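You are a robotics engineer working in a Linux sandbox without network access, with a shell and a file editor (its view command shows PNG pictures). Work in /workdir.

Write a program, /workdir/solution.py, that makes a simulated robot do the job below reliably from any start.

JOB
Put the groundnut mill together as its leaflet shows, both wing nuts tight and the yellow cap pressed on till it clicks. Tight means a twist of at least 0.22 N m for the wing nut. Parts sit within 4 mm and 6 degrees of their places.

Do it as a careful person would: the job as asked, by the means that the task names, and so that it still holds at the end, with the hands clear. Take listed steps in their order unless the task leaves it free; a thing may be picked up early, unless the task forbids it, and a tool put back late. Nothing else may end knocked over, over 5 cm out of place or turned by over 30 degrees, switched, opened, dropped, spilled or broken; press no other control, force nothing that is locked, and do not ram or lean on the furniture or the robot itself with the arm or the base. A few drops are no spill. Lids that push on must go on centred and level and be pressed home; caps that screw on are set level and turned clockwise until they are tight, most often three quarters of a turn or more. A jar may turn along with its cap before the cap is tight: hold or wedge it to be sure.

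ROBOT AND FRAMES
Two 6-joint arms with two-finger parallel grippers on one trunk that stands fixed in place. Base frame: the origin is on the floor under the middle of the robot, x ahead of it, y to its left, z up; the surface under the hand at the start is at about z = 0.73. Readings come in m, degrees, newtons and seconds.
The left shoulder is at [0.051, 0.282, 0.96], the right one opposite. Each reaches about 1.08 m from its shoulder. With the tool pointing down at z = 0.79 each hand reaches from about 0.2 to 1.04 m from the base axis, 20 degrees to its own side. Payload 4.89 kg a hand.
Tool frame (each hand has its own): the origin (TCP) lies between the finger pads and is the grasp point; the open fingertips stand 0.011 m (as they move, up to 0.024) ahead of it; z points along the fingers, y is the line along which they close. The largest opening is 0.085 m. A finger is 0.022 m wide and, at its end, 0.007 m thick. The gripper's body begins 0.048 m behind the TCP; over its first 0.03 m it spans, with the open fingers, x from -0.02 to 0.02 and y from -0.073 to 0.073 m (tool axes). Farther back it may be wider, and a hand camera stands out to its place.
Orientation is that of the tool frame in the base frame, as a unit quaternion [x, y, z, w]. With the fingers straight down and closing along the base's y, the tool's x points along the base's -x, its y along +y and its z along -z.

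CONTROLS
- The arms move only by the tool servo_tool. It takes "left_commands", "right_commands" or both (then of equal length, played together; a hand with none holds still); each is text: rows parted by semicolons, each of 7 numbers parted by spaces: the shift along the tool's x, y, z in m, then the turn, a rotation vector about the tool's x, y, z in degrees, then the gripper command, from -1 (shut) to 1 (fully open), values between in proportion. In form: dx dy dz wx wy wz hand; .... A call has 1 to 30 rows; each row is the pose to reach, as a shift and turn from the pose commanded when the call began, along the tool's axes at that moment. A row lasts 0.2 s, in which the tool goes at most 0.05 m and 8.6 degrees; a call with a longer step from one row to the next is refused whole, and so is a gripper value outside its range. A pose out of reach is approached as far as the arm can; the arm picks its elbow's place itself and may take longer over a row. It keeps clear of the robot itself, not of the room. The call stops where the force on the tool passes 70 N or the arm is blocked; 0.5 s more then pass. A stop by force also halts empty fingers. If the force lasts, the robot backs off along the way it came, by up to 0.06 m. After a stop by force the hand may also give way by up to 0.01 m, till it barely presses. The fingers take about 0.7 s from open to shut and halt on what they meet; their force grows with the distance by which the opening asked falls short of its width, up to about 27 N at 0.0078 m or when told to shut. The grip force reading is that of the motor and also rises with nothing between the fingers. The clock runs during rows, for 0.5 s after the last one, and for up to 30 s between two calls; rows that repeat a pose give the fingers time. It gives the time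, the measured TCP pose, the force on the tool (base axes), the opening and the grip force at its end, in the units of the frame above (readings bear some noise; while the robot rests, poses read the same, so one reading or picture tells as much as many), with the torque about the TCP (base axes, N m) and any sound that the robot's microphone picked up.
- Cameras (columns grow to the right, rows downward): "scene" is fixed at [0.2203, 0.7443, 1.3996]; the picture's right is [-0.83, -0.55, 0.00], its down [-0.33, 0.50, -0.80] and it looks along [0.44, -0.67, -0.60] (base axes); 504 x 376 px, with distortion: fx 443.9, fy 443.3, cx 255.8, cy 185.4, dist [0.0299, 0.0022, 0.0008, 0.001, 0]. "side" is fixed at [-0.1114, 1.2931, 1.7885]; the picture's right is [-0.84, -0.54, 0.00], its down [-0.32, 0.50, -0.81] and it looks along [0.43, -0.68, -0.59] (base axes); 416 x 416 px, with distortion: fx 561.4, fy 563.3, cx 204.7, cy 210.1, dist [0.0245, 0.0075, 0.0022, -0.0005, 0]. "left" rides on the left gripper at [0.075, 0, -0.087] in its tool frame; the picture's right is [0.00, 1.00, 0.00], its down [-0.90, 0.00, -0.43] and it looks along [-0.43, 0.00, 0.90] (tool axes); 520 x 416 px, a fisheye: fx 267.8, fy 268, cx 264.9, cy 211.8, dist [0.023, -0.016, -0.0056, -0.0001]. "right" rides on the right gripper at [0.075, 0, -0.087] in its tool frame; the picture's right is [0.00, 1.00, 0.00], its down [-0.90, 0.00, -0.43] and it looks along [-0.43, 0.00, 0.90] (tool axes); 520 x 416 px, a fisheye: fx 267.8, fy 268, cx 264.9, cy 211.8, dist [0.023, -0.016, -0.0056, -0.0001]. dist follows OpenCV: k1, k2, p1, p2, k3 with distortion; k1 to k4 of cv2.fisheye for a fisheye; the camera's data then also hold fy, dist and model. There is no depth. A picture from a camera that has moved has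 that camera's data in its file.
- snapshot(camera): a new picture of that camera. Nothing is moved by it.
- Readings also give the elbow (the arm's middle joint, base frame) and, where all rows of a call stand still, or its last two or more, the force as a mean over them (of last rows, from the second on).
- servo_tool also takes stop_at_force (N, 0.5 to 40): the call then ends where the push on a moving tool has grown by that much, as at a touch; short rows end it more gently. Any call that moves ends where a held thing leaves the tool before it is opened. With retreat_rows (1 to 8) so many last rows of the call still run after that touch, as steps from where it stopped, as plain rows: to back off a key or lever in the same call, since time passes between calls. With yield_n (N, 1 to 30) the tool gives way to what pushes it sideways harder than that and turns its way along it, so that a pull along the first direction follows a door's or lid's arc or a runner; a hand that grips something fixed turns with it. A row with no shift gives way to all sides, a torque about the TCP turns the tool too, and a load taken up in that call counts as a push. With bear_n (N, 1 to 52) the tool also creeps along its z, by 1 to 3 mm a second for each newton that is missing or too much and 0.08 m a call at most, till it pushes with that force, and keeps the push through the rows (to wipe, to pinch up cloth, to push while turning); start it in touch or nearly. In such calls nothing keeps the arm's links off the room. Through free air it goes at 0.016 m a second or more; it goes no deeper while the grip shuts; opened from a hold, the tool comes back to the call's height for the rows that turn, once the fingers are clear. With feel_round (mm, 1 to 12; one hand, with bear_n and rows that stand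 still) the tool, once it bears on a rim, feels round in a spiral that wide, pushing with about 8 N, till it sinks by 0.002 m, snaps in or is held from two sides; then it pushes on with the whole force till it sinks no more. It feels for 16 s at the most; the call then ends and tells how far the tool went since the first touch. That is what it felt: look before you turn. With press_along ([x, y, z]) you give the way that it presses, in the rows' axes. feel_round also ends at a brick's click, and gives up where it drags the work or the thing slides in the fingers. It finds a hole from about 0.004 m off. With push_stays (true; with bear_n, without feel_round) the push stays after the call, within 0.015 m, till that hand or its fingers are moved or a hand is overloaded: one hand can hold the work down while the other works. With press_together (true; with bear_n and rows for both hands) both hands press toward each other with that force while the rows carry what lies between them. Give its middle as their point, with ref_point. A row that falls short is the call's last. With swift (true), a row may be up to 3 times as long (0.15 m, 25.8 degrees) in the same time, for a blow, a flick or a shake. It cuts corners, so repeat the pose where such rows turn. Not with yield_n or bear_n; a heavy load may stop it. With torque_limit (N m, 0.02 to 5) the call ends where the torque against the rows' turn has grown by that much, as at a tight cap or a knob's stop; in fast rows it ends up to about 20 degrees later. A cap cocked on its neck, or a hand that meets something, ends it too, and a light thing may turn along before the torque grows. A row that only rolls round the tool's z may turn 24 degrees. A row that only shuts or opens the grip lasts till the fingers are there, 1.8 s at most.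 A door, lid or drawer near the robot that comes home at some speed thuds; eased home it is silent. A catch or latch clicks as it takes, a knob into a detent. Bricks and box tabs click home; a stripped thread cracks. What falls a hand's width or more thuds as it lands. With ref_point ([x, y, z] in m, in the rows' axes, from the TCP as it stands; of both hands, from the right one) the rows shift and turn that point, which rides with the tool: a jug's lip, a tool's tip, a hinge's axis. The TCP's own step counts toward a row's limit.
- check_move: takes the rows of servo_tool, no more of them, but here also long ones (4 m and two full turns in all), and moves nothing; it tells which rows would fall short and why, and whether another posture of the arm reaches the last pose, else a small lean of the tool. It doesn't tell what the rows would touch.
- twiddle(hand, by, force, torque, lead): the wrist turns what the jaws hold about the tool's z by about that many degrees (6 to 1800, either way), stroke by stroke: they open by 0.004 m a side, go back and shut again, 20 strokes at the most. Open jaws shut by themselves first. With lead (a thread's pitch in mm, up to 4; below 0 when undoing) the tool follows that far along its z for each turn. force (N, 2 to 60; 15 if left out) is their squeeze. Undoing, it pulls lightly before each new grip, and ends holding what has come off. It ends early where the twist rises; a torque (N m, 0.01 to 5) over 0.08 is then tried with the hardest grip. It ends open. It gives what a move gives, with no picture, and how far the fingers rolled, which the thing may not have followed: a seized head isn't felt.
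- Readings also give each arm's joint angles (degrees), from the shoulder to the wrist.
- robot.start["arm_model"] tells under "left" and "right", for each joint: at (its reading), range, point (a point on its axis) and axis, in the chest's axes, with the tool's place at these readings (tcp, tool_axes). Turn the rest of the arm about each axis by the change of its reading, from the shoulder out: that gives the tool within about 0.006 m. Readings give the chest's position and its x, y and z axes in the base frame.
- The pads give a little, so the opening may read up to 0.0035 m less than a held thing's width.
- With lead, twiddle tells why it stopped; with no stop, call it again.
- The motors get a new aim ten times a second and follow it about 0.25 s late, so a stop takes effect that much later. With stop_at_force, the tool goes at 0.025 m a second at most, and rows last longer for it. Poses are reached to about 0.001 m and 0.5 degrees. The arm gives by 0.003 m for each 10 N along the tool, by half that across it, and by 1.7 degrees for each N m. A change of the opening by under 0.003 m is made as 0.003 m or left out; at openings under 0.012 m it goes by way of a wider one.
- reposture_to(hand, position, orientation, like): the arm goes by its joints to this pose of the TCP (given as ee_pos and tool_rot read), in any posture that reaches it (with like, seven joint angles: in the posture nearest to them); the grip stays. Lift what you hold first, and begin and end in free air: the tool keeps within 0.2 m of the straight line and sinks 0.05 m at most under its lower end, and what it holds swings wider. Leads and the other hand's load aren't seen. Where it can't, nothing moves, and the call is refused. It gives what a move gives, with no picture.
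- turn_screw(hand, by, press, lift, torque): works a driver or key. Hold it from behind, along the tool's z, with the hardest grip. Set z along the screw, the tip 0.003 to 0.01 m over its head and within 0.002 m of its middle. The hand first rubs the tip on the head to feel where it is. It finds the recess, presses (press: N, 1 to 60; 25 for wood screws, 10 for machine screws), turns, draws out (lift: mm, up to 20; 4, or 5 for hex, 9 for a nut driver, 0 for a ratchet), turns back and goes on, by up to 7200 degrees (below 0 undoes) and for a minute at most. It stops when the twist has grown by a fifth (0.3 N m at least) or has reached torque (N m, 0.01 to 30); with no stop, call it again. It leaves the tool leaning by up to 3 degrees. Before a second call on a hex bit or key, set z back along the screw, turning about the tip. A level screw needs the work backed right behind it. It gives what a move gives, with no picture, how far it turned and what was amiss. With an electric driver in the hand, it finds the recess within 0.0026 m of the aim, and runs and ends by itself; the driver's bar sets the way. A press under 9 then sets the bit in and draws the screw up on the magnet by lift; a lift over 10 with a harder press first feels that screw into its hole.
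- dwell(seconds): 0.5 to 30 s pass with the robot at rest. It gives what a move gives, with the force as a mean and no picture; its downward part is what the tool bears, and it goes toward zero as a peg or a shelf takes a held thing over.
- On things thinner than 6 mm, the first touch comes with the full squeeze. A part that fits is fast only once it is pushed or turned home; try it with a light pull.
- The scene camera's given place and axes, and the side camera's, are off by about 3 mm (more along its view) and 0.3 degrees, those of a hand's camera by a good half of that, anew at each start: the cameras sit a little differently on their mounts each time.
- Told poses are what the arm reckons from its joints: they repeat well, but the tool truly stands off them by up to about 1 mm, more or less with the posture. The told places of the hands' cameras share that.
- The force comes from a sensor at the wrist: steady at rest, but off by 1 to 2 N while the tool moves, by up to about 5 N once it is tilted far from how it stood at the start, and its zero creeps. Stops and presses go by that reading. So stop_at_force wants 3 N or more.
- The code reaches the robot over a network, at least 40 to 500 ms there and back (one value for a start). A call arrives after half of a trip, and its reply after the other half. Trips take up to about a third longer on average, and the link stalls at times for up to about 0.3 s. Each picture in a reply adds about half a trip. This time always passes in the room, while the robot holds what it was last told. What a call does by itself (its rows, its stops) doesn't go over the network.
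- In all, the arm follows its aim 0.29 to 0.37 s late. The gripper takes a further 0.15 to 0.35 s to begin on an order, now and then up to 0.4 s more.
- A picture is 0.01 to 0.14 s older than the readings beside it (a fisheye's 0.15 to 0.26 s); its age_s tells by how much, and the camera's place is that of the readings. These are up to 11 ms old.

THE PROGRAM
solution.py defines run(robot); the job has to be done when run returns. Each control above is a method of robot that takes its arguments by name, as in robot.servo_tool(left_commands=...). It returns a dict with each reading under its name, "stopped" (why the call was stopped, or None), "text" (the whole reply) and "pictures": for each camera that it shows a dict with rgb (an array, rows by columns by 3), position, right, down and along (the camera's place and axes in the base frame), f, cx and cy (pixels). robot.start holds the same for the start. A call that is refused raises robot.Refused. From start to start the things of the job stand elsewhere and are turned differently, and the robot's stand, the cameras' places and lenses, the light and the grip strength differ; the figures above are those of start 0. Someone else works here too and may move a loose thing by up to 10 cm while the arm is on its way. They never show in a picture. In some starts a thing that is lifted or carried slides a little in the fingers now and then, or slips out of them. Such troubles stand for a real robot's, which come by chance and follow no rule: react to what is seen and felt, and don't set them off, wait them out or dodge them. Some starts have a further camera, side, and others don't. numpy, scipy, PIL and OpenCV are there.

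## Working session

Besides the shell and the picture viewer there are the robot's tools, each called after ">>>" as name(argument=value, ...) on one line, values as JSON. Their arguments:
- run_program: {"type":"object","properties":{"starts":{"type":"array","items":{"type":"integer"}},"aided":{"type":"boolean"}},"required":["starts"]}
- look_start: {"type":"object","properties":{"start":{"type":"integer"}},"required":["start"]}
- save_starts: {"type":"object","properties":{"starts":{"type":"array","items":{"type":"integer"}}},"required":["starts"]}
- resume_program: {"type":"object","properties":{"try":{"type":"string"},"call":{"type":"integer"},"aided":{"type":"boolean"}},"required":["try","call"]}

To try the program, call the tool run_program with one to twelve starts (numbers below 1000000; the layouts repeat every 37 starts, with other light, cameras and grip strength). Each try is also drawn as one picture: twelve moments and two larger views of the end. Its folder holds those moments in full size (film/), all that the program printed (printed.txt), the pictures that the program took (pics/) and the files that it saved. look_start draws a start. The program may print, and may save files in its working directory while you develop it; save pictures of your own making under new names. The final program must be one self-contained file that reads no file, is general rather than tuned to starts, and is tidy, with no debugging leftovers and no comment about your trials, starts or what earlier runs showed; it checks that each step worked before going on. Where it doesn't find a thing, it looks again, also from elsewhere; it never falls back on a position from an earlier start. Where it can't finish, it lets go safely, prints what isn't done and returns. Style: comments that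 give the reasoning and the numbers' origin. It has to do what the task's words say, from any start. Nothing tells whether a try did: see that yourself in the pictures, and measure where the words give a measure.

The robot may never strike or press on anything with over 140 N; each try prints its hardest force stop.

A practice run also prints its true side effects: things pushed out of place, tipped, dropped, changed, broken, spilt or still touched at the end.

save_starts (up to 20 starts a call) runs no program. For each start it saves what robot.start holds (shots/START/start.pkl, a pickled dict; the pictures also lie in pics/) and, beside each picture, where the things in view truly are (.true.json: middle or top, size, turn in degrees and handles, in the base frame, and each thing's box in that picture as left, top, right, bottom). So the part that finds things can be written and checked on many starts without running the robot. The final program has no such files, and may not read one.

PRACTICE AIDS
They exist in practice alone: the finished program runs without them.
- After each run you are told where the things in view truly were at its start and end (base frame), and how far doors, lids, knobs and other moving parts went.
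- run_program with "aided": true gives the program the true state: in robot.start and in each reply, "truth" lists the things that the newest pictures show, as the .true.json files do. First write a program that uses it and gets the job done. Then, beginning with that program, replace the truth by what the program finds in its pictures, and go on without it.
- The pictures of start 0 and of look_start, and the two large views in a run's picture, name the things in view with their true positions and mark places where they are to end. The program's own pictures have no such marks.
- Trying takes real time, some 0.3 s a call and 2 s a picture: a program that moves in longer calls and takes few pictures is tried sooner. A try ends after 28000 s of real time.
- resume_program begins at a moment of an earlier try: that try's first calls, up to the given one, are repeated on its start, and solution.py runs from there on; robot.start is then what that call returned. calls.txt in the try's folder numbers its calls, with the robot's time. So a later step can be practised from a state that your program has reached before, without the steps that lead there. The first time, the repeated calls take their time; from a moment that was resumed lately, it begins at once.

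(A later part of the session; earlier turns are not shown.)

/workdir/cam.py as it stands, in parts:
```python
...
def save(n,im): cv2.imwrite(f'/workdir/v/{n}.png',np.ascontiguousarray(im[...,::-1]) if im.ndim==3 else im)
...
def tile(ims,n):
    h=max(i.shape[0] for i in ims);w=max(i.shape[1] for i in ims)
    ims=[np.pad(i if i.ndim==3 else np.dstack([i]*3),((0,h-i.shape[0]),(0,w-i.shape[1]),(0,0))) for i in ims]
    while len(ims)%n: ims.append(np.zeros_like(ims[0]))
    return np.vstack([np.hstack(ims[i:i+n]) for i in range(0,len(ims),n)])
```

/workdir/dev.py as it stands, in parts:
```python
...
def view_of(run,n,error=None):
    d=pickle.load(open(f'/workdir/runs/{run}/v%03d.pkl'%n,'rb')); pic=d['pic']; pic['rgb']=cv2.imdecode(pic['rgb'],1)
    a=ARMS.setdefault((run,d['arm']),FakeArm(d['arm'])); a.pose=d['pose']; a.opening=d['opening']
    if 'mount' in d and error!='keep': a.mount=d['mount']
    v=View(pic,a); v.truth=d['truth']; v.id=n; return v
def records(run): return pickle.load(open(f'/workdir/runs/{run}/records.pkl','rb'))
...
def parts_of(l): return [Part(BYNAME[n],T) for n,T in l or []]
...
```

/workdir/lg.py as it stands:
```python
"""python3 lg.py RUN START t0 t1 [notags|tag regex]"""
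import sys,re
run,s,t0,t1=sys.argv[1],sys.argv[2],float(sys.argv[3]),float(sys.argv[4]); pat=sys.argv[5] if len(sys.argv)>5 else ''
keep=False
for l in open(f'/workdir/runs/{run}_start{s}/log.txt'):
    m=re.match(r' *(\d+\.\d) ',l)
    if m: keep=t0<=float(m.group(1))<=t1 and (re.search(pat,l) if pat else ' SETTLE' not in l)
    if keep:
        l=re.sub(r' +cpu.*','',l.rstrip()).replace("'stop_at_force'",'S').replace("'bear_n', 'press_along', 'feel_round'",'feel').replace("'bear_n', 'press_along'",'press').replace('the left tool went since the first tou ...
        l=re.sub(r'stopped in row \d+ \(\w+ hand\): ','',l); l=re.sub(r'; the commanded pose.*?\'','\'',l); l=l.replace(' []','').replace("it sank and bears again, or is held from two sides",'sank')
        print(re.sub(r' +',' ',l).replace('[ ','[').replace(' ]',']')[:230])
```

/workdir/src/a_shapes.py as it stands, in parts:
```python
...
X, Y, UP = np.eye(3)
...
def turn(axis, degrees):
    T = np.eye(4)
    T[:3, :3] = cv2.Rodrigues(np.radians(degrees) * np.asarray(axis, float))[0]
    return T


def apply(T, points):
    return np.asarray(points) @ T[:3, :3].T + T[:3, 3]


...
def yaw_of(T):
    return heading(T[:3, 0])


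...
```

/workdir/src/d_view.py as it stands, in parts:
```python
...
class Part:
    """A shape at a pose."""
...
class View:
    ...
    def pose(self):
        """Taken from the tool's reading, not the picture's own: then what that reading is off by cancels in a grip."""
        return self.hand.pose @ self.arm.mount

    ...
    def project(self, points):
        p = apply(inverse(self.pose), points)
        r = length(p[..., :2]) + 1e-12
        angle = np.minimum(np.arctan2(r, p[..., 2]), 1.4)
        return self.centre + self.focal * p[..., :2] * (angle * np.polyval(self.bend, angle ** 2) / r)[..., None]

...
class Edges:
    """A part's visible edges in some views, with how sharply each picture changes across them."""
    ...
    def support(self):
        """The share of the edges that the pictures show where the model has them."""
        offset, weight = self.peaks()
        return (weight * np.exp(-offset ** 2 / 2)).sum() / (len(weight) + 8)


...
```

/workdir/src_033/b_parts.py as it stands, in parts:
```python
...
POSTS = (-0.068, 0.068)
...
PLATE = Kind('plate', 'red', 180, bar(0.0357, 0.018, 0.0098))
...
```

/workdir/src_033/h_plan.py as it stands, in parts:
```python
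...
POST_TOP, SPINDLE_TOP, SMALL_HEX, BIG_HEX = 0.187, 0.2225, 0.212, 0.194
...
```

```bash
cd /workdir && python3 lg.py 037 370 0 900 'TRIAL|RETRY|EASE' | cut -c1-110;  python3 lg.py 037 370 900 3000 'TRIAL|RETRY' | cut -c1-110; python3 lg.py 037 370 1125 1160 | cut -c1-170
```

```text
 748.2 TRIAL A off -0.1 0.9 0.5 tilt 7 foot 0.1809 tw 0.35 base [0.756, 0.148, 0.823] -89.0
 762.0 EASE foot 0.1878 F [0. 0. 0.] M [0. 0. 0.] at [-0.1 0.9] yaw 0.5
 763.5 EASE foot 0.1873 F [0.3 -0.1 2.6] M [0. 0.09 -0.13] at [-0.3 0.8] yaw 0.5
 765.1 EASE foot 0.1871 F [-0.4 -0.9 6.2] M [0.04 -0.03 -0.24] at [-0.5 0.9] yaw 0.2
 766.6 EASE foot 0.1865 F [-0.4 -1.1 9.] M [0.06 -0.03 -0.37] at [-0.3 0.8] yaw -0.5
 768.1 EASE foot 0.1813 F [1.9 1.4 0.2] M [0.09 0.02 -0.28] at [-0.4 0.8] yaw -1.2
 769.6 EASE foot 0.1804 F [0.3 -0.8 1.] M [0.08 -0.06 -0.12] at [-0.6 0.6] yaw -1.3
 769.6 TRIAL D off -0.1 0.9 0.5 tilt 7 foot 0.1804 tw 0.09 base [0.756, 0.148, 0.823] -89.0
 774.4 RETRY why regrip
 826.1 EASE foot 0.1876 F [0. 0. 0.] M [0. 0. 0.] at [-0. 0.7] yaw 0.8
 827.6 EASE foot 0.1863 F [0.2 -0. -0.4] M [-0.01 -0.01 0.] at [-0.4 0.1] yaw 0.8
 829.1 EASE foot 0.1858 F [1.9 -0.5 1.1] M [-0.01 -0.04 -0.06] at [-0.7 0.4] yaw 0.7
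 830.6 EASE foot 0.1845 F [-0. -0.5 -0.7] M [0.03 -0.06 0.05] at [0.3 1.] yaw 0.7
 832.1 EASE foot 0.1836 F [-0.2 0.4 -0.5] M [-0.06 -0.07 -0.02] at [-0.3 0.1] yaw 0.7
 833.7 EASE foot 0.1825 F [-0.1 0.3 -0.4] M [-0.06 -0.05 0.] at [-0. -0.2] yaw 0.7
 835.2 EASE foot 0.1816 F [-0.2 0.2 -0.6] M [-0.04 -0.08 0.] at [-0.7 0.7] yaw 0.7
 836.7 EASE foot 0.1804 F [-0.2 0.2 0.] M [-0.01 -0.04 -0.01] at [-0.5 0.4] yaw 0.7
 836.7 TRIAL E off -0.1 0.9 0.5 tilt 2 foot 0.1804 tw -0.01 base [0.756, 0.148, 0.823] -89.0
 849.8 TRIAL A off -0.3 0.9 -0.5 tilt 1 foot 0.1802 tw -0.01 base [0.756, 0.148, 0.823] -89.0
 863.5 EASE foot 0.1880 F [0. 0. 0.] M [0. 0. 0.] at [0.1 0.6] yaw -0.7
 865.1 EASE foot 0.1868 F [-0.1 -0.2 0.] M [-0. -0.04 0.03] at [-0.3 1.2] yaw -0.7
 866.6 EASE foot 0.1848 F [0.2 -1.2 -0.1] M [-0. -0.09 0.1] at [-0.2 0.9] yaw -0.6
 868.1 EASE foot 0.1838 F [-0.8 -0.1 -0.6] M [-0.01 -0.13 0.03] at [0. 0.6] yaw -0.1
 869.6 EASE foot 0.1815 F [0. 0.2 -1.1] M [-0. -0.12 0.05] at [-0.4 0.2] yaw -0.1
 871.1 EASE foot 0.1809 F [1.4 -1.2 0.6] M [0.03 -0.16 0.08] at [-0.5 0.3] yaw 0.0
 872.7 EASE foot 0.1793 F [-0.5 0. -0.3] M [-0. -0.09 0.02] at [-0.2 0.3] yaw -0.0
 872.7 TRIAL D off -0.3 0.9 -0.5 tilt 1 foot 0.1793 tw -0.01 base [0.756, 0.148, 0.823] -89.0
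 886.7 EASE foot 0.1886 F [0. 0. 0.] M [0. 0. 0.] at [-0.7 1.1] yaw -0.6
 888.2 EASE foot 0.1876 F [-0.3 -0.4 -0.3] M [0.03 -0.07 0.04] at [-0.6 0.8] yaw -0.6
 889.7 EASE foot 0.1866 F [0.7 -0.7 0.8] M [-0.02 -0.02 0.06] at [-0.6 1.3] yaw -0.5
 891.2 EASE foot 0.1860 F [0.7 -1.1 2.6] M [-0.02 -0.02 0.03] at [-0.4 0.7] yaw -0.5
 893.0 EASE foot 0.1833 F [2.9 -0.5 0.6] M [-0.04 -0.14 0.02] at [-0.1 0.2] yaw -0.0
 894.6 EASE foot 0.1832 F [-0.5 0.2 -0.2] M [-0.04 -0.1 0.01] at [0. 0.1] yaw 0.1
 896.1 EASE foot 0.1824 F [-0.3 -0.2 0.5] M [-0.02 -0.05 0.04] at [0.4 -0.2] yaw 0.0
 897.6 EASE foot 0.1815 F [1.4 -1.8 0.7] M [-0.07 -0.03 0.14] at [0.2 0.] yaw 0.2
 899.1 EASE foot 0.1804 F [-0.3 -0.5 0.3] M [-0.04 -0.08 0.06] at [0.6 0.] yaw 0.3
 899.1 TRIAL E off -0.3 0.9 -0.5 tilt 6 foot 0.1804 tw -0.06 base [0.756, 0.148, 0.823] -89.0
 912.2 TRIAL A off 0.4 -0.8 0.5 tilt 1 foot 0.1803 tw -0.01 base [0.756, 0.148, 0.823] -89.0
 933.8 TRIAL D off 0.4 -0.8 0.5 tilt 1 foot 0.1796 tw -0.03 base [0.756, 0.148, 0.823] -89.0
 961.3 TRIAL E off 0.4 -0.8 0.5 tilt 2 foot 0.1793 tw -0.05 base [0.756, 0.148, 0.823] -89.0
 974.4 TRIAL A off 0.8 0.5 0.5 tilt 1 foot 0.1806 tw 0.01 base [0.756, 0.148, 0.823] -89.0
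 997.5 TRIAL D off 0.8 0.5 0.5 tilt 1 foot 0.1789 tw -0.03 base [0.756, 0.148, 0.823] -89.0
1023.7 TRIAL E off 0.8 0.5 0.5 tilt 1 foot 0.1798 tw -0.03 base [0.756, 0.148, 0.823] -89.0
1036.8 TRIAL A off -0.7 -0.5 0.5 tilt 3 foot 0.1795 tw -0.01 base [0.756, 0.148, 0.823] -89.0
1059.7 TRIAL D off -0.7 -0.5 0.5 tilt 1 foot 0.1795 tw -0.03 base [0.756, 0.148, 0.823] -89.0
1064.7 RETRY why regrip
1126.6 TRIAL E off -0.7 -0.5 0.5 tilt 3 foot 0.1798 tw -0.01 base [0.756, 0.148, 0.823] -89.0
1139.7 TRIAL A off -0.1 -0.9 -0.5 tilt 8 foot 0.1803 tw -0.08 base [0.756, 0.148, 0.823] -89.0
1146.0 RETRY why the plate slipped out of the fingers
1125.1 . 478 l 4 [0.7557 0.146 0.9314] roll -98.4 tilt 30.2 w 0.0720 F [-0.5, -1.0, -2.8] tw -0.02
1125.1 EASE foot 0.1809 F [0.1 -0.2 -0.3] M [0. 0. 0.01] at [0.6 -0.5] yaw 0.7
1126.6 . 479 l 4 [0.7551 0.1459 0.9303] roll -98.4 tilt 30.2 w 0.0716 F [-0.6, -0.6, -3.0] tw -0.01
1126.6 EASE foot 0.1798 F [0.5 -0.1 -0.5] M [-0.02 0.02 -0.02] at [0.5 0.2] yaw 0.7
1126.6 TRIAL E off -0.7 -0.5 0.5 tilt 3 foot 0.1798 tw -0.01 base [0.756, 0.148, 0.823] -89.0
1126.6 LOAD plate [0.756 0.1477 0.9158] sup 0.44 moved [0.1 0. -0.2] rot [-0.3 -1.7 0.5] ERR [-0. -0.3 0.8] yaw 0.4 tilt 3/1.6 why 0.44 [118]
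1131.7 . 481 l 20 [0.755 0.1458 0.9806] roll -97.9 tilt 31.7 w 0.0716 F [-0.6, -0.5, -3.2] tw 0.01 [S]
1131.7 LOAD plate [0.756 0.1478 0.9659] sup 0.49 moved [-0.2 0. 0.2] rot [-0. -0.7 0.1] ERR [0. -0.2 0.9] yaw 0.4 tilt 1/0.8 why 0.49 [119]
1133.9 . 483 l 6 [0.7553 0.1449 0.981] roll -98.5 tilt 32.3 w 0.0716 F [-0.2, -0.5, -2.4] tw 0.00
1137.8 . 484 l 16 [0.7564 0.1455 0.942] roll -98.4 tilt 32.4 w 0.0716 F [-0.9, -0.9, -2.6] tw -0.02 [S]
1139.7 . 485 l 6 [0.7563 0.1446 0.9308] roll -98.5 tilt 32.8 w 0.0716 F [1.0, 0.5, -1.4] tw -0.08 [S]
1139.7 TRIAL A off -0.1 -0.9 -0.5 tilt 8 foot 0.1803 tw -0.08 base [0.756, 0.148, 0.823] -89.0
1139.7 LOAD plate [0.7577 0.147 0.9159] sup 0.33 moved [-0. 0. 0.3] rot [-0.4 7.5 1.2] ERR [-0.3 -0. 0.9] yaw 0.6 tilt 8/7.8 why 0.47 [120]
1141.9 . 487 l 20 [0.7568 0.1455 0.9357] roll -100.5 tilt 24.7 w 0.0712 F [-1.1, -3.9, -5.1] tw 0.05 [S] ['F']
1141.9 LOAD plate [0.757 0.1462 0.9185] sup 0.29 moved [-0.8 -0.2 1.9] rot [-0.4 10.1 2.] ERR [-0. 0.2 0.5] yaw -0.3 tilt 10/9.8 why 0.45 [121]
1143.7 . 489 l 8 [0.7585 0.1516 0.9896] roll -99.6 tilt 15.6 w 0.0000 F [0.3, -0.7, 0.5] tw -0.01 ['the held thing left the tool']
1146.0 . 490 l 4 [0.7586 0.1521 0.9892] roll -99.7 tilt 15.5 w 0.0848 F [-0.4, -0.5, 0.5] tw 0.01
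1146.0 RETRY why the plate slipped out of the fingers
1146.0 STEP 490 recover 7 plate
1148.2 . 491 l 7 [0.7585 0.1513 1.0805] roll -99.6 tilt 15.5 w 0.0848 F [0.0, -0.3, 0.6] tw 0.02
1153.5 . 492 l 23 [0.4503 0.5003 1.0803] roll -31.2 tilt 0.3 w 0.0848 F [0.7, -0.4, 0.5] tw 0.02
1153.5 END 170 MB
```

```bash
cd /workdir && cat > t_k9.py <<'E'
from dev import *
ims=[]
for run,n in (('035_start370',87),('035_start370',121),('035_start370',153)):
    r=[r for r in records(run) if r['tag']=='load' and r['views']==[n]][0]
    v=view_of(run,n); p=Part(PLATE,r['part'][1]); mill=parts_of(r['mill'])
    print(run,n,'truth',[(t['name'],t['yaw'],t['centre']) for t in v.truth if t['name'] in('grinding plate','mill base','post spacer')][:4],'est %.2f base %.2f'%(yaw_of(p.pose),yaw_of(mill[0].pose)))
    print('  ',[round(Edges(Part(PLATE,p.pose@turn(UP,a)),[v],mill).support(),2) for a in np.arange(-2,2.1,0.5)])
    im=cv2.resize(v.rgb.clip(0,255).astype(np.uint8),None,fx=2,fy=2,interpolation=cv2.INTER_CUBIC)
    for u in v.project(Edges(p,[v],mill).points): cv2.circle(im,tuple(np.round(2*u+0.5).astype(int)),1,(0,255,0),-1)
    for x in POSTS:
        u=v.project(apply(mill[0].pose,(x,0,POST_TOP))); cv2.circle(im,tuple(np.round(2*u+0.5).astype(int)),3,(0,255,255),1)
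    ims.append(np.ascontiguousarray(im[::-1,::-1][:,220:820]))
save('a',tile(ims,3))
E
python3 t_k9.py
```

```text
035_start370 87 truth [('mill base', -89.0, [0.756, 0.148, 0.823]), ('post spacer', 7.0, [0.757, 0.08, 0.776]), ('post spacer', -173.0, [0.775, -0.16, 0.762]), ('post spacer', -109.0, [0.915, -0.046, 0.762])] est 91.13 base 91.55
   [np.float64(0.29), np.float64(0.32), np.float64(0.35), np.float64(0.4), np.float64(0.43), np.float64(0.41), np.float64(0.35), np.float64(0.31), np.float64(0.29)]
035_start370 121 truth [('mill base', -89.0, [0.756, 0.148, 0.823]), ('post spacer', 7.0, [0.757, 0.08, 0.776]), ('post spacer', -173.0, [0.775, -0.16, 0.762]), ('post spacer', -109.0, [0.915, -0.046, 0.762])] est 91.41 base 91.27
   [np.float64(0.29), np.float64(0.32), np.float64(0.37), np.float64(0.44), np.float64(0.48), np.float64(0.43), np.float64(0.38), np.float64(0.34), np.float64(0.31)]
035_start370 153 truth [('mill base', -89.0, [0.755, 0.147, 0.823]), ('post spacer', 7.0, [0.756, 0.079, 0.776]), ('post spacer', -173.0, [0.775, -0.16, 0.762]), ('post spacer', -109.0, [0.915, -0.046, 0.762])] est 90.70 base 90.72
   [np.float64(0.31), np.float64(0.34), np.float64(0.41), np.float64(0.47), np.float64(0.5), np.float64(0.46), np.float64(0.41), np.float64(0.37), np.float64(0.33)]
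```

```bash
cd /workdir && ls && wc -l src/*.py && cat build.py
```

```text
build.py
bundle.py
cam.py
col.pkl
dev.py
e1.py
exp1.py
exp2.py
exp3.py
exp4.py
exp5.py
exp6.py
exp7.py
lg.py
lib0.py
lib1.py
off.py
p_bar.py
p_crank.py
p_drop.py
pics
plan_view.py
rot.pkl
runs
shots
show.py
solution.py
src
src_025
src_028
src_033
start0
summ.py
t_a.py
t_arm.py
t_b.py
t_bar.py
t_c.py
t_cal.py
t_col.py
t_det.py
t_det2.py
t_f.py
t_h.py
t_h2.py
t_k.py
t_k2.py
t_k3.py
t_k4.py
t_k5.py
t_k6.py
t_k7.py
t_k8.py
t_k9.py
t_l.py
t_lay.py
t_m.py
t_mask.py
t_mem.py
t_reach.py
t_s.py
t_st.py
t_w.py
tools_edit.py
tools_truth.py
v
   226 src/a_shapes.py
    43 src/b_parts.py
    77 src/c_gripper.py
   230 src/d_view.py
   199 src/e_find.py
    38 src/f_stereo.py
   307 src/g_arm.py
   241 src/h_plan.py
   658 src/i_job.py
   148 src/y_debug.py
  2167 total
"""python3 build.py [final] [resume RUN CALL] [patch FILE]: joins src/ into solution.py"""
import glob,sys,pickle,base64,zlib
A=sys.argv
final='final' in A
text=''.join(open(f).read() for f in sorted(glob.glob('/workdir/src/*.py')) if not (final and 'y_debug' in f))
if final: text=''.join(l for l in text.splitlines(True) if not l.rstrip().endswith('#dbg'))
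if 'resume' in A:
    k=A.index('resume'); state=pickle.load(open(f'/workdir/runs/{A[k+1]}/states.pkl','rb'))[int(A[k+2])]
    import cv2
    first=A[A.index('first')+1] if 'first' in A else A[k+1]
    f=[r for r in pickle.load(open(f'/workdir/runs/{first}/records.pkl','rb')) if r['tag']=='found'][0]
    ds=[pickle.load(open(f'/workdir/runs/{first}/v%03d.pkl'%n,'rb')) for n in [r for r in pickle.load(open(f'/workdir/runs/{first}/records.pkl','rb')) if r['tag']=='survey'][0]['views'][::2]]
    for d in ds: d['pic']['rgb']=cv2.imencode('.jpg',cv2.imdecode(d['pic']['rgb'],1),[cv2.IMWRITE_JPEG_QUALITY,90])[1]; d['truth']=None
    state['first']=ds,f['mill']+f['loose']
    text+='\nimport base64, zlib\nRESUME = pickle.loads(zlib.decompress(base64.b64decode(%r)))\n'%base64.b64encode(zlib.compress(pickle.dumps(state)))
if 'stop' in A: text+='\nSTOP_AT = %s\n'%A[A.index('stop')+1]
if 'patch' in A: text+='\n'+open(A[A.index('patch')+1]).read()
compile(text,'solution.py','exec'); open('/workdir/solution.py','w').write(text); print(len(text.splitlines()),'lines')
```

```bash
cd /workdir && cat src/i_job.py | sed -n 1,520p
```

```text
# ----------------------------------------------------------------------------------------- the job

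# Where the hands look over the table from: x, y, yaw and pitch. At this height they clear all that stands on it.
# At a yaw near 150 the camera is on the hand's far side and sees behind the mill.
STATIONS = {'left': [(0.64, 0.50, 0, 0), (0.78, 0.48, 0, 15), (0.72, 0.38, 80, 0), (0.80, 0.24, 150, 0), (0.76, 0.20, 0, 15),
                     (0.72, 0.14, -80, 0), (0.62, 0.18, 0, 0)],
            'right': [(0.64, -0.12, 0, 0), (0.78, -0.15, 0, 15), (0.71, -0.01, 80, 0), (0.70, -0.13, -80, 0), (0.755, -0.11, -140, 0)]}
STATION_HEIGHT = 1.05
LARGEST_FIRST = [PLATE, BRIDGE, HOPPER, PAN, BURR, CRANK, WORM, SPINDLE, BUSH, CAP, NUT, SPACER]
BARS, ON_HEXAGON = (PLATE, BRIDGE), (BURR, WORM, CRANK)
PITCH = 0.0013  # of the posts' thread
WINGS_FREE = 0.048  # an opening at which the fingers pass round a wing nut
CAP_HOME = 0.2318  # the cap's top over the table, once it has clicked
TIGHT_NUT = 0.34  # N m; the task asks for 0.22, and the wrist's reading is good to about 0.04


class Job:
    def __init__(self, robot):
        self.arms = [Arm(robot, 'left'), Arm(robot, 'right')]
        self.done = 0  # how many of the seats are finished
        self.mill, self.loose, self.holder = [], [], []  # the mill begins with its base
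        self.surfaces = np.empty((0, 3))  # of all other things
        self.area = None  # where the parts lay at first, which is certain to be table
        self.first_look = [], []  # the views and the parts of the first survey
        self.mirages, self.hemmed_in = [], []
        self.active = self.studied_by = self.taken_from = None
        self.seat_in_doubt = False
        self.surveys = self.setbacks = self.detours = 0
        self.random = np.random.default_rng(0)

    @property
    def parts(self):
        return self.mill + self.loose + self.holder

    @property
    def seat(self):
        return SEATS[self.done]

    def mounted(self, kind):
        return next(p for p in self.mill if p.kind is kind)

    def relief(self, *without, also=()):
        return Relief(self.surfaces, *[p.skin for p in self.parts if p not in without], *also)

    def future_mill(self, until=len(SEATS)):
        return [apply(self.mill[0].pose @ shift(seat.x, 0, seat.z), seat.kind.skin) for seat in SEATS[self.done:until]]

    def park(self, arm):
        pose = shift(0.45, 0.5 * arm.side, 1.08) @ DOWN
        if length((arm.pose - pose)[:3, 3]) > 0.01:
            arm.travel(pose, self.relief())

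    def use(self, arm):
        """Only one arm works at a time; the other waits out of its way."""
        if arm is not self.active:
            self.park(next(other for other in self.arms if other is not arm))
            self.active = arm

    def arm_for(self, point):
        """The working arm, unless the other one reaches the point better."""
        return max(self.arms, key=lambda arm: min(arm.spare(shift(*point) @ DOWN), 0.02) + 0.005 * (arm is self.active))

    # Seeing

    def survey(self):
        """Finds the mill, the loose parts and everything else on the table; each time from other places."""
        views, relief = [], self.relief()
        offset = self.random.uniform(-0.03, 0.03, 2) * (self.surveys > 0)
        for arm in sorted(self.arms, key=lambda a: a is not self.active):
            self.use(arm)
            for x, y, yaw, pitch in STATIONS[arm.name]:
                pose = shift(*offset + (x, y), STATION_HEIGHT) @ turn(UP, yaw) @ turn(Y, -pitch) @ DOWN
                arm.travel(pose, relief)
                views.append(arm.look())
                arm.follow([shift(x=0.04) @ pose], BRISK)
                views.append(arm.look())
            if not self.surveys:
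                calibrate([view for view in views if view.arm is arm])
        self.surveys += 1
        note('survey', views=views)  #dbg
        surfaces, views = without_strays(map_surfaces(views)), views[::2]
        self.find_mill(views, surfaces)
        self.find_loose(views, surfaces)
        # The parts' models are more exact than the stereo points on them, which scatter by some millimetres.
        near_parts = Relief(*[p.skin for p in self.parts], *self.future_mill()).height(surfaces, ROOMY)
        surfaces = without_strays(surfaces[(near_parts < TABLE + 0.001) | (surfaces[:, 2] > near_parts + 0.03)])
        self.surfaces = np.vstack([surfaces + 0.004 * way for way in (X, -X, Y, -Y)])
        if self.area is None and len(self.loose) > len(SEATS) / 2:
            self.area = Delaunay([p.middle[:2] for p in self.parts])
            self.first_look = views, [Part(p.kind, p.pose) for p in self.parts]
        if self.area is None:
            raise Retry('the parts are not to be seen')
        self.hemmed_in = list(filter(self.will_be_hemmed_in, neighbours(self.mill[0], self.loose)))
        self.studied_by = None
        note('found', job=self)  #dbg

    def find_mill(self, views, surfaces):
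        if self.mill and self.refit_mill(best_views(self.mill[0], views, 4), 0.003):
            return
        found = find_parts([BASE], views, [], surfaces)
        if not found:
            raise Retry('the base is not to be seen')
        if not self.mill:
            self.mill = found
        else:
            self.move_mill(min((found[0].pose @ turn(UP, a) for a in (0, 180)), key=lambda T: angle_between(T, self.mill[0].pose)))

    def find_loose(self, views, surfaces):
        for view, part in itertools.product(views, self.mill[1:]):
            view.screen(part)
        kept = [part for part in self.loose if is_still_there(part, views, self.parts)]
        missing = collections.Counter(seat.kind for seat in SEATS[len(self.mill) - 1:]) - collections.Counter(p.kind for p in kept)
        found = find_parts(sorted(missing.elements(), key=LARGEST_FIRST.index), views, self.mill + self.holder + kept, surfaces,
                           self.area is not None, [part for part in self.loose if part not in kept], self.doubt)
        self.loose = kept + found
        self.holder = [find_holder(p, views)[1] for p in found if p.kind is SPINDLE and is_upright(p)] or self.holder

    def doubt(self, part):
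        """What speaks against a match: that a close look has refuted it, or that some other thing of its colour always stood there."""
        views, parts = self.first_look
        refuted = sum(m.kind is part.kind and length(m.middle - part.middle) < 0.01 for m in self.mirages)
        return 0.1 * refuted + 0.6 * max(0, colour_share(part, best_views(part, views, 4), neighbours(part, parts, 0.15)) - 0.25)

    def refute(self, part):
        self.loose.remove(part)
        self.mirages.append(part)
        return Retry(f'the {part.kind.name} is not where it was')

    def will_be_hemmed_in(self, part):
        """Whether there will be no good grip on a part when its turn comes, because the mill has grown in the way."""
        its_turn = max(k for k, seat in enumerate(SEATS) if seat.kind is part.kind)
        relief = self.relief(*self.loose, also=self.future_mill(its_turn))
        return not any(grip.cost < 5 for grip in find_grips(self.arms, part, relief, rough=True))

    def move_mill(self, base_pose):
        move = base_pose @ inverse(self.mill[0].pose)
        for part in self.mill:
            part.pose = move @ part.pose

    def refit_mill(self, views, play):
        base = Part(BASE, self.mill[0].pose)
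        support = fit(base, views, (play, play, 0, 0, 0, 400 * play), self.mill[1:])
        note('mill', part=base, views=views, support=support, before=self.mill[0].pose)  #dbg
        if support > SEEN:
            self.move_mill(base.pose)
        return support > SEEN

    def refit(self, part, views, play, frame=None):
        """Fits a known part anew, and returns whether the views show it. A hexagon that may be far off is tried at three turns."""
        yaws = (0, 20, -20) if part.kind.period == 60 and play[5] > 1 and is_standing(part) else (0,)
        support, seen = best_fit([Part(part.kind, part.pose @ turn(UP, a)) for a in yaws], views, play, neighbours(part, self.parts), frame)
        note('refit', part=seen, views=views, support=support, before=part.pose)  #dbg
        if not is_shown(seen, views, support):
            return False
        part.pose = seen.pose
        return True

    def look_round(self, arm, point):
        """Two views from opposite sides of a point, so that what the camera's mount is off by cancels out."""
        self.use(arm)
        way, relief = np.copysign(1, arm.posture(arm.pose)[2]), self.relief()
        pose = arm.drawn_in(point, 85 * way)
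        swept = np.vstack([apply(pose @ turn(UP, a), hand_points(OPEN)[::5]) for a in range(0, 360, 20)])
        arm.travel(arm.drawn_in(pose[:3, 3] + max(0, relief.lift(swept, ROOMY) + 0.012) * UP, 85 * way), relief)
        views = [arm.look()]
        arm.roll(180 * way)
        return views + [arm.look()]

    def study_mill(self, arm):
        """Measures the mill with the arm that is to work on it: each arm has its own small errors."""
        top = max(p.skin[:, 2].max() for p in self.mill)
        views = self.look_round(arm, np.r_[self.mill[0].pose[:2, 3], top + 0.045])
        self.studied_by = None
        if not self.refit_mill(views, 0.002):
            raise Retry('the base is not where it was')
        # The bush, the spindle and the cap have play; the latest of them marks the axis and hides the one before.
        for guide in [p for p in self.mill if p.kind in (BUSH, SPINDLE, CAP)][-1:]:
            self.refit(guide, views, (0.0007, 0.0007, 0, 0, 0, guide.kind.period / 60))
        self.studied_by = arm
        return views

    def study_toppled(self, part):
        views = self.look_round(self.arm_for(part.middle + 0.1 * UP), part.middle + 0.07 * UP)
        others, seen = neighbours(part, self.parts), part
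        for _ in range(2):
            tries = [Part(part.kind, pose) for pose in look_alikes(seen)]
            support, seen = best_fit(tries, views, rest_play(seen, 0.003), others, rest_frame(seen))
        note('toppled', part=seen, views=views, support=support, before=part.pose)  #dbg
        if not is_shown(seen, views, support):
            raise self.refute(part)
        part.pose, part.studied = raised(seen.pose, max(0, TABLE - seen.skin[:, 2].min())), True

    def check_load(self, arm, view):
        """Measures how the part is held. It can slide along the pads, swing between them and spin about its own axis."""
        held, kind = arm.held, arm.load.kind
        frame = shift(*apply(arm.pose, (fingertip(arm.opening) - 0.005) * UP))
        across, along = arm.pose[:3, 1], held.pose[:3, 2]
        frame[:3, :3] = np.column_stack([unit(np.cross(across, along)), across, np.cross(unit(np.cross(across, along)), across)])
        play = np.array((0.001, 0.0003, 0.001, 1.5 if kind is HOPPER else 0.15, 1.0, 0.7 * (kind.period > 0 and kind is not SPINDLE)))
        slid = Part(kind, held.pose)
        support, wide_support = fit(held, [view], play, self.mill, frame, wide=False), fit(slid, [view], 3.5 * play, self.mill, frame)
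        note('load', part=slid if wide_support > support + 0.08 else held, views=[view], support=support, before=arm.held.pose, arm=arm, why='%.2f' % wide_support)  #dbg
        # A wide search gains up to 0.07 by chance.
        if wide_support > support + 0.08:
            support, held = wide_support, slid
        if not is_shown(held, [view], support):
            raise Retry(f'the {kind.name} has shifted in the fingers')
        arm.load.pose = inverse(arm.pose) @ held.pose

    def check_base(self, view, held):
        """Makes sure that the mill has not been moved meanwhile; the load may hide most of it."""
        base = Part(BASE, self.mill[0].pose)
        support = fit(base, [view], (0.001, 0.001, 0, 0, 0, 0.3), [*self.mill[1:], held])
        note('target', part=base, views=[view], support=support, before=self.mill[0].pose)  #dbg
        if support < 0.7 * SEEN or length(base.middle - self.mill[0].middle) > 0.003:
            raise Retry('the base is not where it was')

    def find_on_mill(self, views, near):
        """The part that the views show in the present seat or caught above it, or None.

        Without a pose to start near, each of its turns is tried.
        """
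        seat = self.seat
        pose, others = self.seat_pose(seat, near), self.mill[:self.done + 1]
        yaws = range(0, seat.kind.period, 20) if near is None and seat.kind in (NUT, CRANK) else (0,)

        def best(rises, tilt):
            tries = [Part(seat.kind, raised(pose, rise) @ turn(UP, yaw)) for yaw in yaws for rise in rises]
            play = 0.0007, 0.0007, 0.0015, tilt, tilt, 6 * (seat.kind.period > 0)
            support, part = max(((fit(p, views, play, others, p.pose), p) for p in tries), key=lambda f: f[0])
            note('seated', part=part, views=views, support=support, before=pose, colour=float(colour_share(part, views)))  #dbg
            return support * is_shown(part, views, support), part

        support, part = best((0, -THREAD / 2, -THREAD) if near is None and seat.kind is NUT else (0,), 0)
        if support < 0.42:
            caught = best([*np.subtract(seat.entries, seat.z), *np.arange(0.008, seat.entries[0] - seat.z, 0.008)], 3)
            if caught[0] > max(support, SEEN) + 0.1:
                support, part = caught
        return part if support else None

    def check_seat(self, arm, near=None):
        """Returns whether the present seat's part is on the mill. If it is caught above its seat it counts as loose."""
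        part = self.find_on_mill(self.study_mill(arm), near)
        del self.mill[self.done + 1:]
        self.seat_in_doubt = False
        if part is None:
            return False
        if part.pose[2, 3] > TABLE + self.seat.z + 0.004:
            self.loose.append(part)
        else:
            rise = part.pose[2, 3] - TABLE - self.seat.z if part.kind is NUT else 0
            self.mill.append(Part(part.kind, raised(self.seat_pose(self.seat, part.pose), rise)))
        return True

    # Handling

    def grips(self, part, rough=False):
        """Grips on a part. The working arm is preferred; after setbacks chance has a say, so that they do not repeat."""
        if any(burdens(other, part) for other in neighbours(part, self.loose, 0.15)):
            return []
        return [grip._replace(cost=grip.cost + 0.7 * (grip.arm is not self.active) + self.setbacks * self.random.random() / 2)
                for grip in find_grips(self.arms, part, self.relief(part), rough)]

    def take(self, part, planner, for_mill=False):
        """Plans, looks at the part from just over the grip, plans again if it lies otherwise, and takes it.

        Returns the plan, or None if there is none.
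        """
        if not is_standing(part) and not part.studied:
            self.study_toppled(part)
        for _ in range(6):
            plan = planner(part)
            if plan is None:
                return None
            grip, arm = plan.grip, plan.grip.arm
            note('plan', plan=plan, part=part)  #dbg
            if for_mill and self.studied_by is not arm:
                self.study_mill(arm)
                continue
            self.use(arm)
            arm.travel(raised(grip.pose, grip.hover), self.relief(), grip.opening)
            before, middle = part.pose, part.middle
            if not self.refit(part, [arm.look()], (0.002, 0.002, 0, 0, 0, rest_play(part, 0.002)[5]), rest_frame(part)):
                raise self.refute(part)
            # The spindle's flats are hard to see; the width of the grip will tell how they stand.
            if length(part.middle - middle) < 0.003 and angle_between(part.pose, before) < (22 if part.kind is SPINDLE else 3.5):
                break
        else:
            raise self.refute(part)
        if part.kind is SPINDLE and is_upright(part):
            part.pose = shift(*part.middle - middle) @ before
        pose = part.pose @ inverse(before) @ grip.pose
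        self.close_on(arm, pose, part.kind, grip.width)
        self.loose.remove(part)
        if part.skin[:, 2].min() < TABLE + 2 * BOARD:
            self.taken_from = pose @ grip.held.pose
        arm.load = Part(part.kind, inverse(arm.pose) @ pose @ grip.held.pose)
        arm.load.pose[1, 3] = grip.held.pose[1, 3]  # the fingers centre it between them
        if part.kind is SPINDLE and arm.opening > 0.014:  # 13.2 mm across its flats, 15.2 across its corners
            arm.load.pose = arm.load.pose @ turn(UP, 30)
        return plan

    def close_on(self, arm, pose, kind, width):
        """From over the pose down to it, and shuts the fingers."""
        opening = arm.asked
        arm.settle(raised(pose, arm.pose[2, 3] - pose[2, 3]))
        if arm.follow([pose], SLOW, stop_at_force=5) and arm.pose[2, 3] > pose[2, 3] + 0.003:
            raise Retry(f'the fingers came down on something at the {kind.name}')
        arm.set_fingers(0.0)
        if abs(arm.opening - width) > 0.004 or arm.opening < 0.0015:
            arm.set_fingers(opening)
            raise Retry(f'the fingers did not get the {kind.name}')

    def let_go(self, arm, opening=None):
        """Opens the fingers and lifts them clear. Returns the part, at the pose at which it was let go."""
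        part, arm.load = arm.held, None
        arm.set_fingers(opening or min(round(arm.opening + 0.014, 3), OPEN))
        arm.lift(0.025)
        return part

    def put_down(self, arm, goal, **guard):
        arm.travel(raised(goal, 0.02) @ inverse(arm.load.pose), self.relief(), **guard)
        arm.touch(0.035)
        part = self.let_go(arm)
        if lean(part.pose) < 12:
            part.pose = shift(*goal[:3, 3]) @ turn(UP, heading(goal[:3, 0]))
        self.loose.append(part)
        return part

    def put_back(self, arm):
        """Returns the load to where it was taken from, by touch; if it hangs on something, it is left there."""
        try:
            self.put_down(arm, self.taken_from, stop_at_force=12)
        except Retry:
            self.seat_in_doubt = True
            if arm.load:
                arm.touch(arm.foot + 0.01, SLOW)
                self.let_go(arm)
            raise

    def stage(self, part, keep_free=()):
        """Moves a part to a free spot within easy reach, and returns whether it could. The spindle stays in its holder."""
        def planner(part):
            reserved = self.relief(part, also=[*keep_free, *self.future_mill()])
            return plan_staging(self.grips(part, rough=True), part, self.relief(part), reserved, self.area)

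        plan = None if part.kind is SPINDLE and is_upright(part) else self.take(part, planner)
        if plan and lean(self.put_down(plan.grip.arm, plan.goal).pose) > 0.1:
            self.survey()
        return plan is not None

    def make_room(self, part):
        """Moves the neighbour that keeps the hands from a part."""
        def blame(other):
            frees = bool(find_grips(self.arms, part, self.relief(part, other), rough=True))
            return not burdens(other, part), not frees, part.distance(other.skin).min()

        if find_grips(self.arms, part, self.relief(*self.loose), rough=True):
            for other in sorted(neighbours(part, self.loose, 0.18), key=blame):
                if self.stage(other, [part.skin + 0.05 * way for way in (X, -X, Y, -Y)]):
                    return
        raise Retry(f'there is no way to take the {part.kind.name}')

    # Assembling

    def seat_pose(self, seat, near=None):
        """The seat's pose; with near, at that one of its turns which is nearest to that pose."""
        pose = self.mill[0].pose @ shift(seat.x, 0, seat.z)
        if seat.kind in (SPINDLE, *ON_HEXAGON, CAP):
            guide = self.mounted(BUSH if seat.kind is SPINDLE else SPINDLE).pose
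            pose[:2, 3] = guide[:2, 3]
            if seat.kind is not SPINDLE:
                pose = pose @ turn(UP, wrap(yaw_of(guide) - yaw_of(pose), 60))
        if near is None:
            return pose
        off = yaw_of(near) - yaw_of(pose)
        period = 60 if seat.kind is CRANK else 0 if seat.kind is NUT else seat.kind.period
        return pose @ turn(UP, off - wrap(off, period) if period else off)

    def seating_plan(self, part, seat):
        # The crank goes on along the bridge, as the leaflet shows it.
        step = 180 if seat.kind is CRANK else 15 if seat.kind is NUT else seat.kind.period or 15
        goals = [self.seat_pose(seat) @ turn(UP, yaw) for yaw in range(0, 360, step)]
        return plan_seating(self.grips(part), seat, goals, self.relief(part))

    def is_on_both_posts(self, arm):
        """The eyes' chamfers guide a bar from 2 mm off. An eye that is farther off stays on its post's tip
        and swings the bar between the pads, with too little force to feel; but the camera sees it."""
        if arm.foot > POST_TOP - 0.005:
            arm.touch(arm.foot - POST_TOP + 0.007, force=9)
        self.check_load(arm, arm.look())
        return arm.foot < POST_TOP - 0.004 and lean(arm.held.pose) < 2.5

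    def lower(self, arm, seat, goal, rise):
        """Lowers the held part by touch, and returns whether it got well past all its entries."""
        end, low_enough = seat.z + (rise if rise > 0.0015 else -0.004), seat.z + rise + 0.003
        through, is_bar = max(low_enough, seat.entries[-1] - 0.02), seat.kind in BARS
        # Each leg begins by making up for what the last one strayed.
        for z in [*[entry + 0.004 for entry in seat.entries[1:]], POST_TOP - 0.007 if is_bar else end]:
            if arm.bring([raised(goal, z - seat.z)], CREEP, stop_at_force=4):
                break
        if is_bar and not self.is_on_both_posts(arm):
            return False
        twists = [15, -30, 45] if seat.kind in ON_HEXAGON else [] if is_bar else [0]
        for _ in range(8):
            note('lowered', foot=arm.foot, through=low_enough, arm=arm)  #dbg
            start = arm.foot
            if start < low_enough:
                return True
            if start > through and not is_bar:
                arm.press(8, 3, feel_round=4)
            if arm.foot > end + 0.001:
                arm.touch(arm.foot - end, force=4 if arm.foot > through and not is_bar else 8)
            if arm.foot > start - 0.003:
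                if not twists or arm.foot < through:
                    break
                arm.lift(0.003)
                arm.swing(arm.held.pose, twists.pop(0))
                arm.touch(arm.foot - end)
        note('lowered', foot=arm.foot, through=through, arm=arm)  #dbg
        return arm.foot < through

    def insert(self, seat, plan):
        arm, above = plan.grip.arm, seat.entries[0] + 0.008 - seat.z
        arm.travel(raised(self.seat_pose(seat, plan.goal), above) @ inverse(arm.load.pose), self.relief())
        self.seat_in_doubt = True
        for attempt, yaw in enumerate((0, 0, 1, -1)):
            view = arm.look()
            self.check_load(arm, view)
            self.check_base(view, arm.held)
            aside = self.random.uniform(-0.0007, 0.0007, 2) * (attempt > 1)
            goal = self.seat_pose(seat, plan.goal) @ shift(*aside) @ turn(UP, yaw)
            arm.settle(raised(goal, above) @ inverse(arm.load.pose))
            if self.lower(arm, seat, goal, plan.rise):
                return
            # An eye that is cocked on a post comes free if the bar is first levelled about its other end.
            level = arm.foot - seat.z + POSTS[1] * np.sin(np.radians(lean(arm.held.pose)))
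            if arm.bring([raised(goal, min(level, above)), raised(goal, above)], CREEP, stop_at_force=12):
                break
        raise Retry(f'the {seat.kind.name} does not go in')

    def fill(self, seat):
        """One move toward filling the seat: puts its part in, or brings that where it can be taken from."""
        def urgency(part):
            others = [p for p in self.loose if p.kind is not part.kind]
            return (part.pose[2, 3] < TABLE + seat.z + 0.004 or length(part.middle[:2] - self.seat_pose(seat)[:2, 3]) > 0.02,
                    not any(burdens(part, p) for p in neighbours(part, others, 0.15)),
                    min([1, *[p.distance(part.skin).min() for p in others]]))

        candidates = sorted((p for p in self.loose if p.kind is seat.kind), key=urgency)
        if not candidates:
            self.seat_in_doubt = True
            raise Retry(f'the {seat.kind.name} is not to be seen')
        for part in candidates:
            plan = self.take(part, lambda p: self.seating_plan(p, seat), for_mill=True)
            if plan:
                break
        else:
            self.detours += 1
            if self.detours % 4 == 0:
                raise Retry(f'there is no way to put the {seat.kind.name} in')
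            if not any(self.stage(part) for part in candidates):
                self.make_room(candidates[0])
            return
        arm = plan.grip.arm
        self.insert(seat, plan)
        if seat.kind is CRANK:
            self.align_crank(arm, arm.held)
        part = self.let_go(arm, plan.grip.opening)
        if seat.kind in ON_HEXAGON:
            spindle = self.mounted(SPINDLE)
            spindle.pose = spindle.pose @ turn(UP, wrap(yaw_of(part.pose) - yaw_of(spindle.pose), 60))
        self.mill.append(Part(seat.kind, self.seat_pose(seat, part.pose)))
        if not self.check_seat(arm, part.pose):
            raise Retry(f'the {seat.kind.name} is not in its seat')

    def askew(self, crank):
        return wrap(yaw_of(crank.pose) - yaw_of(self.mill[0].pose), 180)

    def align_crank(self, arm, crank):
        """Turns the gripped crank along the bridge. The spindle follows with 8 degrees of play, which a swing to both sides evens out."""
        arm.swing(crank.pose, *np.subtract((7, -7, 0), self.askew(crank)))

    def check_crank(self):
        """The crank spins freely, so a brush can have turned it since it was put on. The fingers still reach its hub past the cap."""
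        crank = self.mounted(CRANK)
        for _ in range(3):
            views = self.study_mill(self.active)
            tries = [Part(CRANK, crank.pose @ turn(UP, yaw)) for yaw in range(0, 360, 20)]
            support, seen = best_fit(tries, views, (0.0007, 0.0007, 0.0015, 0, 0, 6), neighbours(crank, self.mill), crank.pose)
            note('crank', part=seen, views=views, support=support, before=crank.pose, zero=float(self.askew(seen)))  #dbg
            if not is_shown(seen, views, support):
                break
            crank.pose = crank.pose @ turn(UP, yaw_of(seen.pose) - yaw_of(crank.pose))
            if abs(self.askew(crank)) < 3:
                return
            plan = plan_seating(self.grips(crank), SEATS[-2], [crank.pose @ turn(UP, -self.askew(crank))], self.relief(crank))
            if plan is None:
                break
            grip, arm = plan.grip, plan.grip.arm
            self.use(arm)
            arm.travel(raised(grip.pose, grip.hover), self.relief(), grip.opening)
            self.close_on(arm, grip.pose, CRANK, grip.width)
            self.align_crank(arm, crank)
            arm.set_fingers(grip.opening)
            arm.lift(grip.hover)
            crank.pose = plan.goal
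        raise Retry('the crank does not stand along the bridge')

    def tighten(self, nut):
        """Runs a wing nut down in half turns, then tightens it in small steps against the wrist's reading.

        At the edge of its reach the hand leans by a few degrees; the pads then rock on the nut like a universal joint.
        """
        hold, seated = HOLDS[NUT], TABLE + self.seat.z - THREAD
        arm = self.arm_for(nut.middle + 0.04 * UP)
        if arm is not self.studied_by:
            self.study_mill(arm)
```

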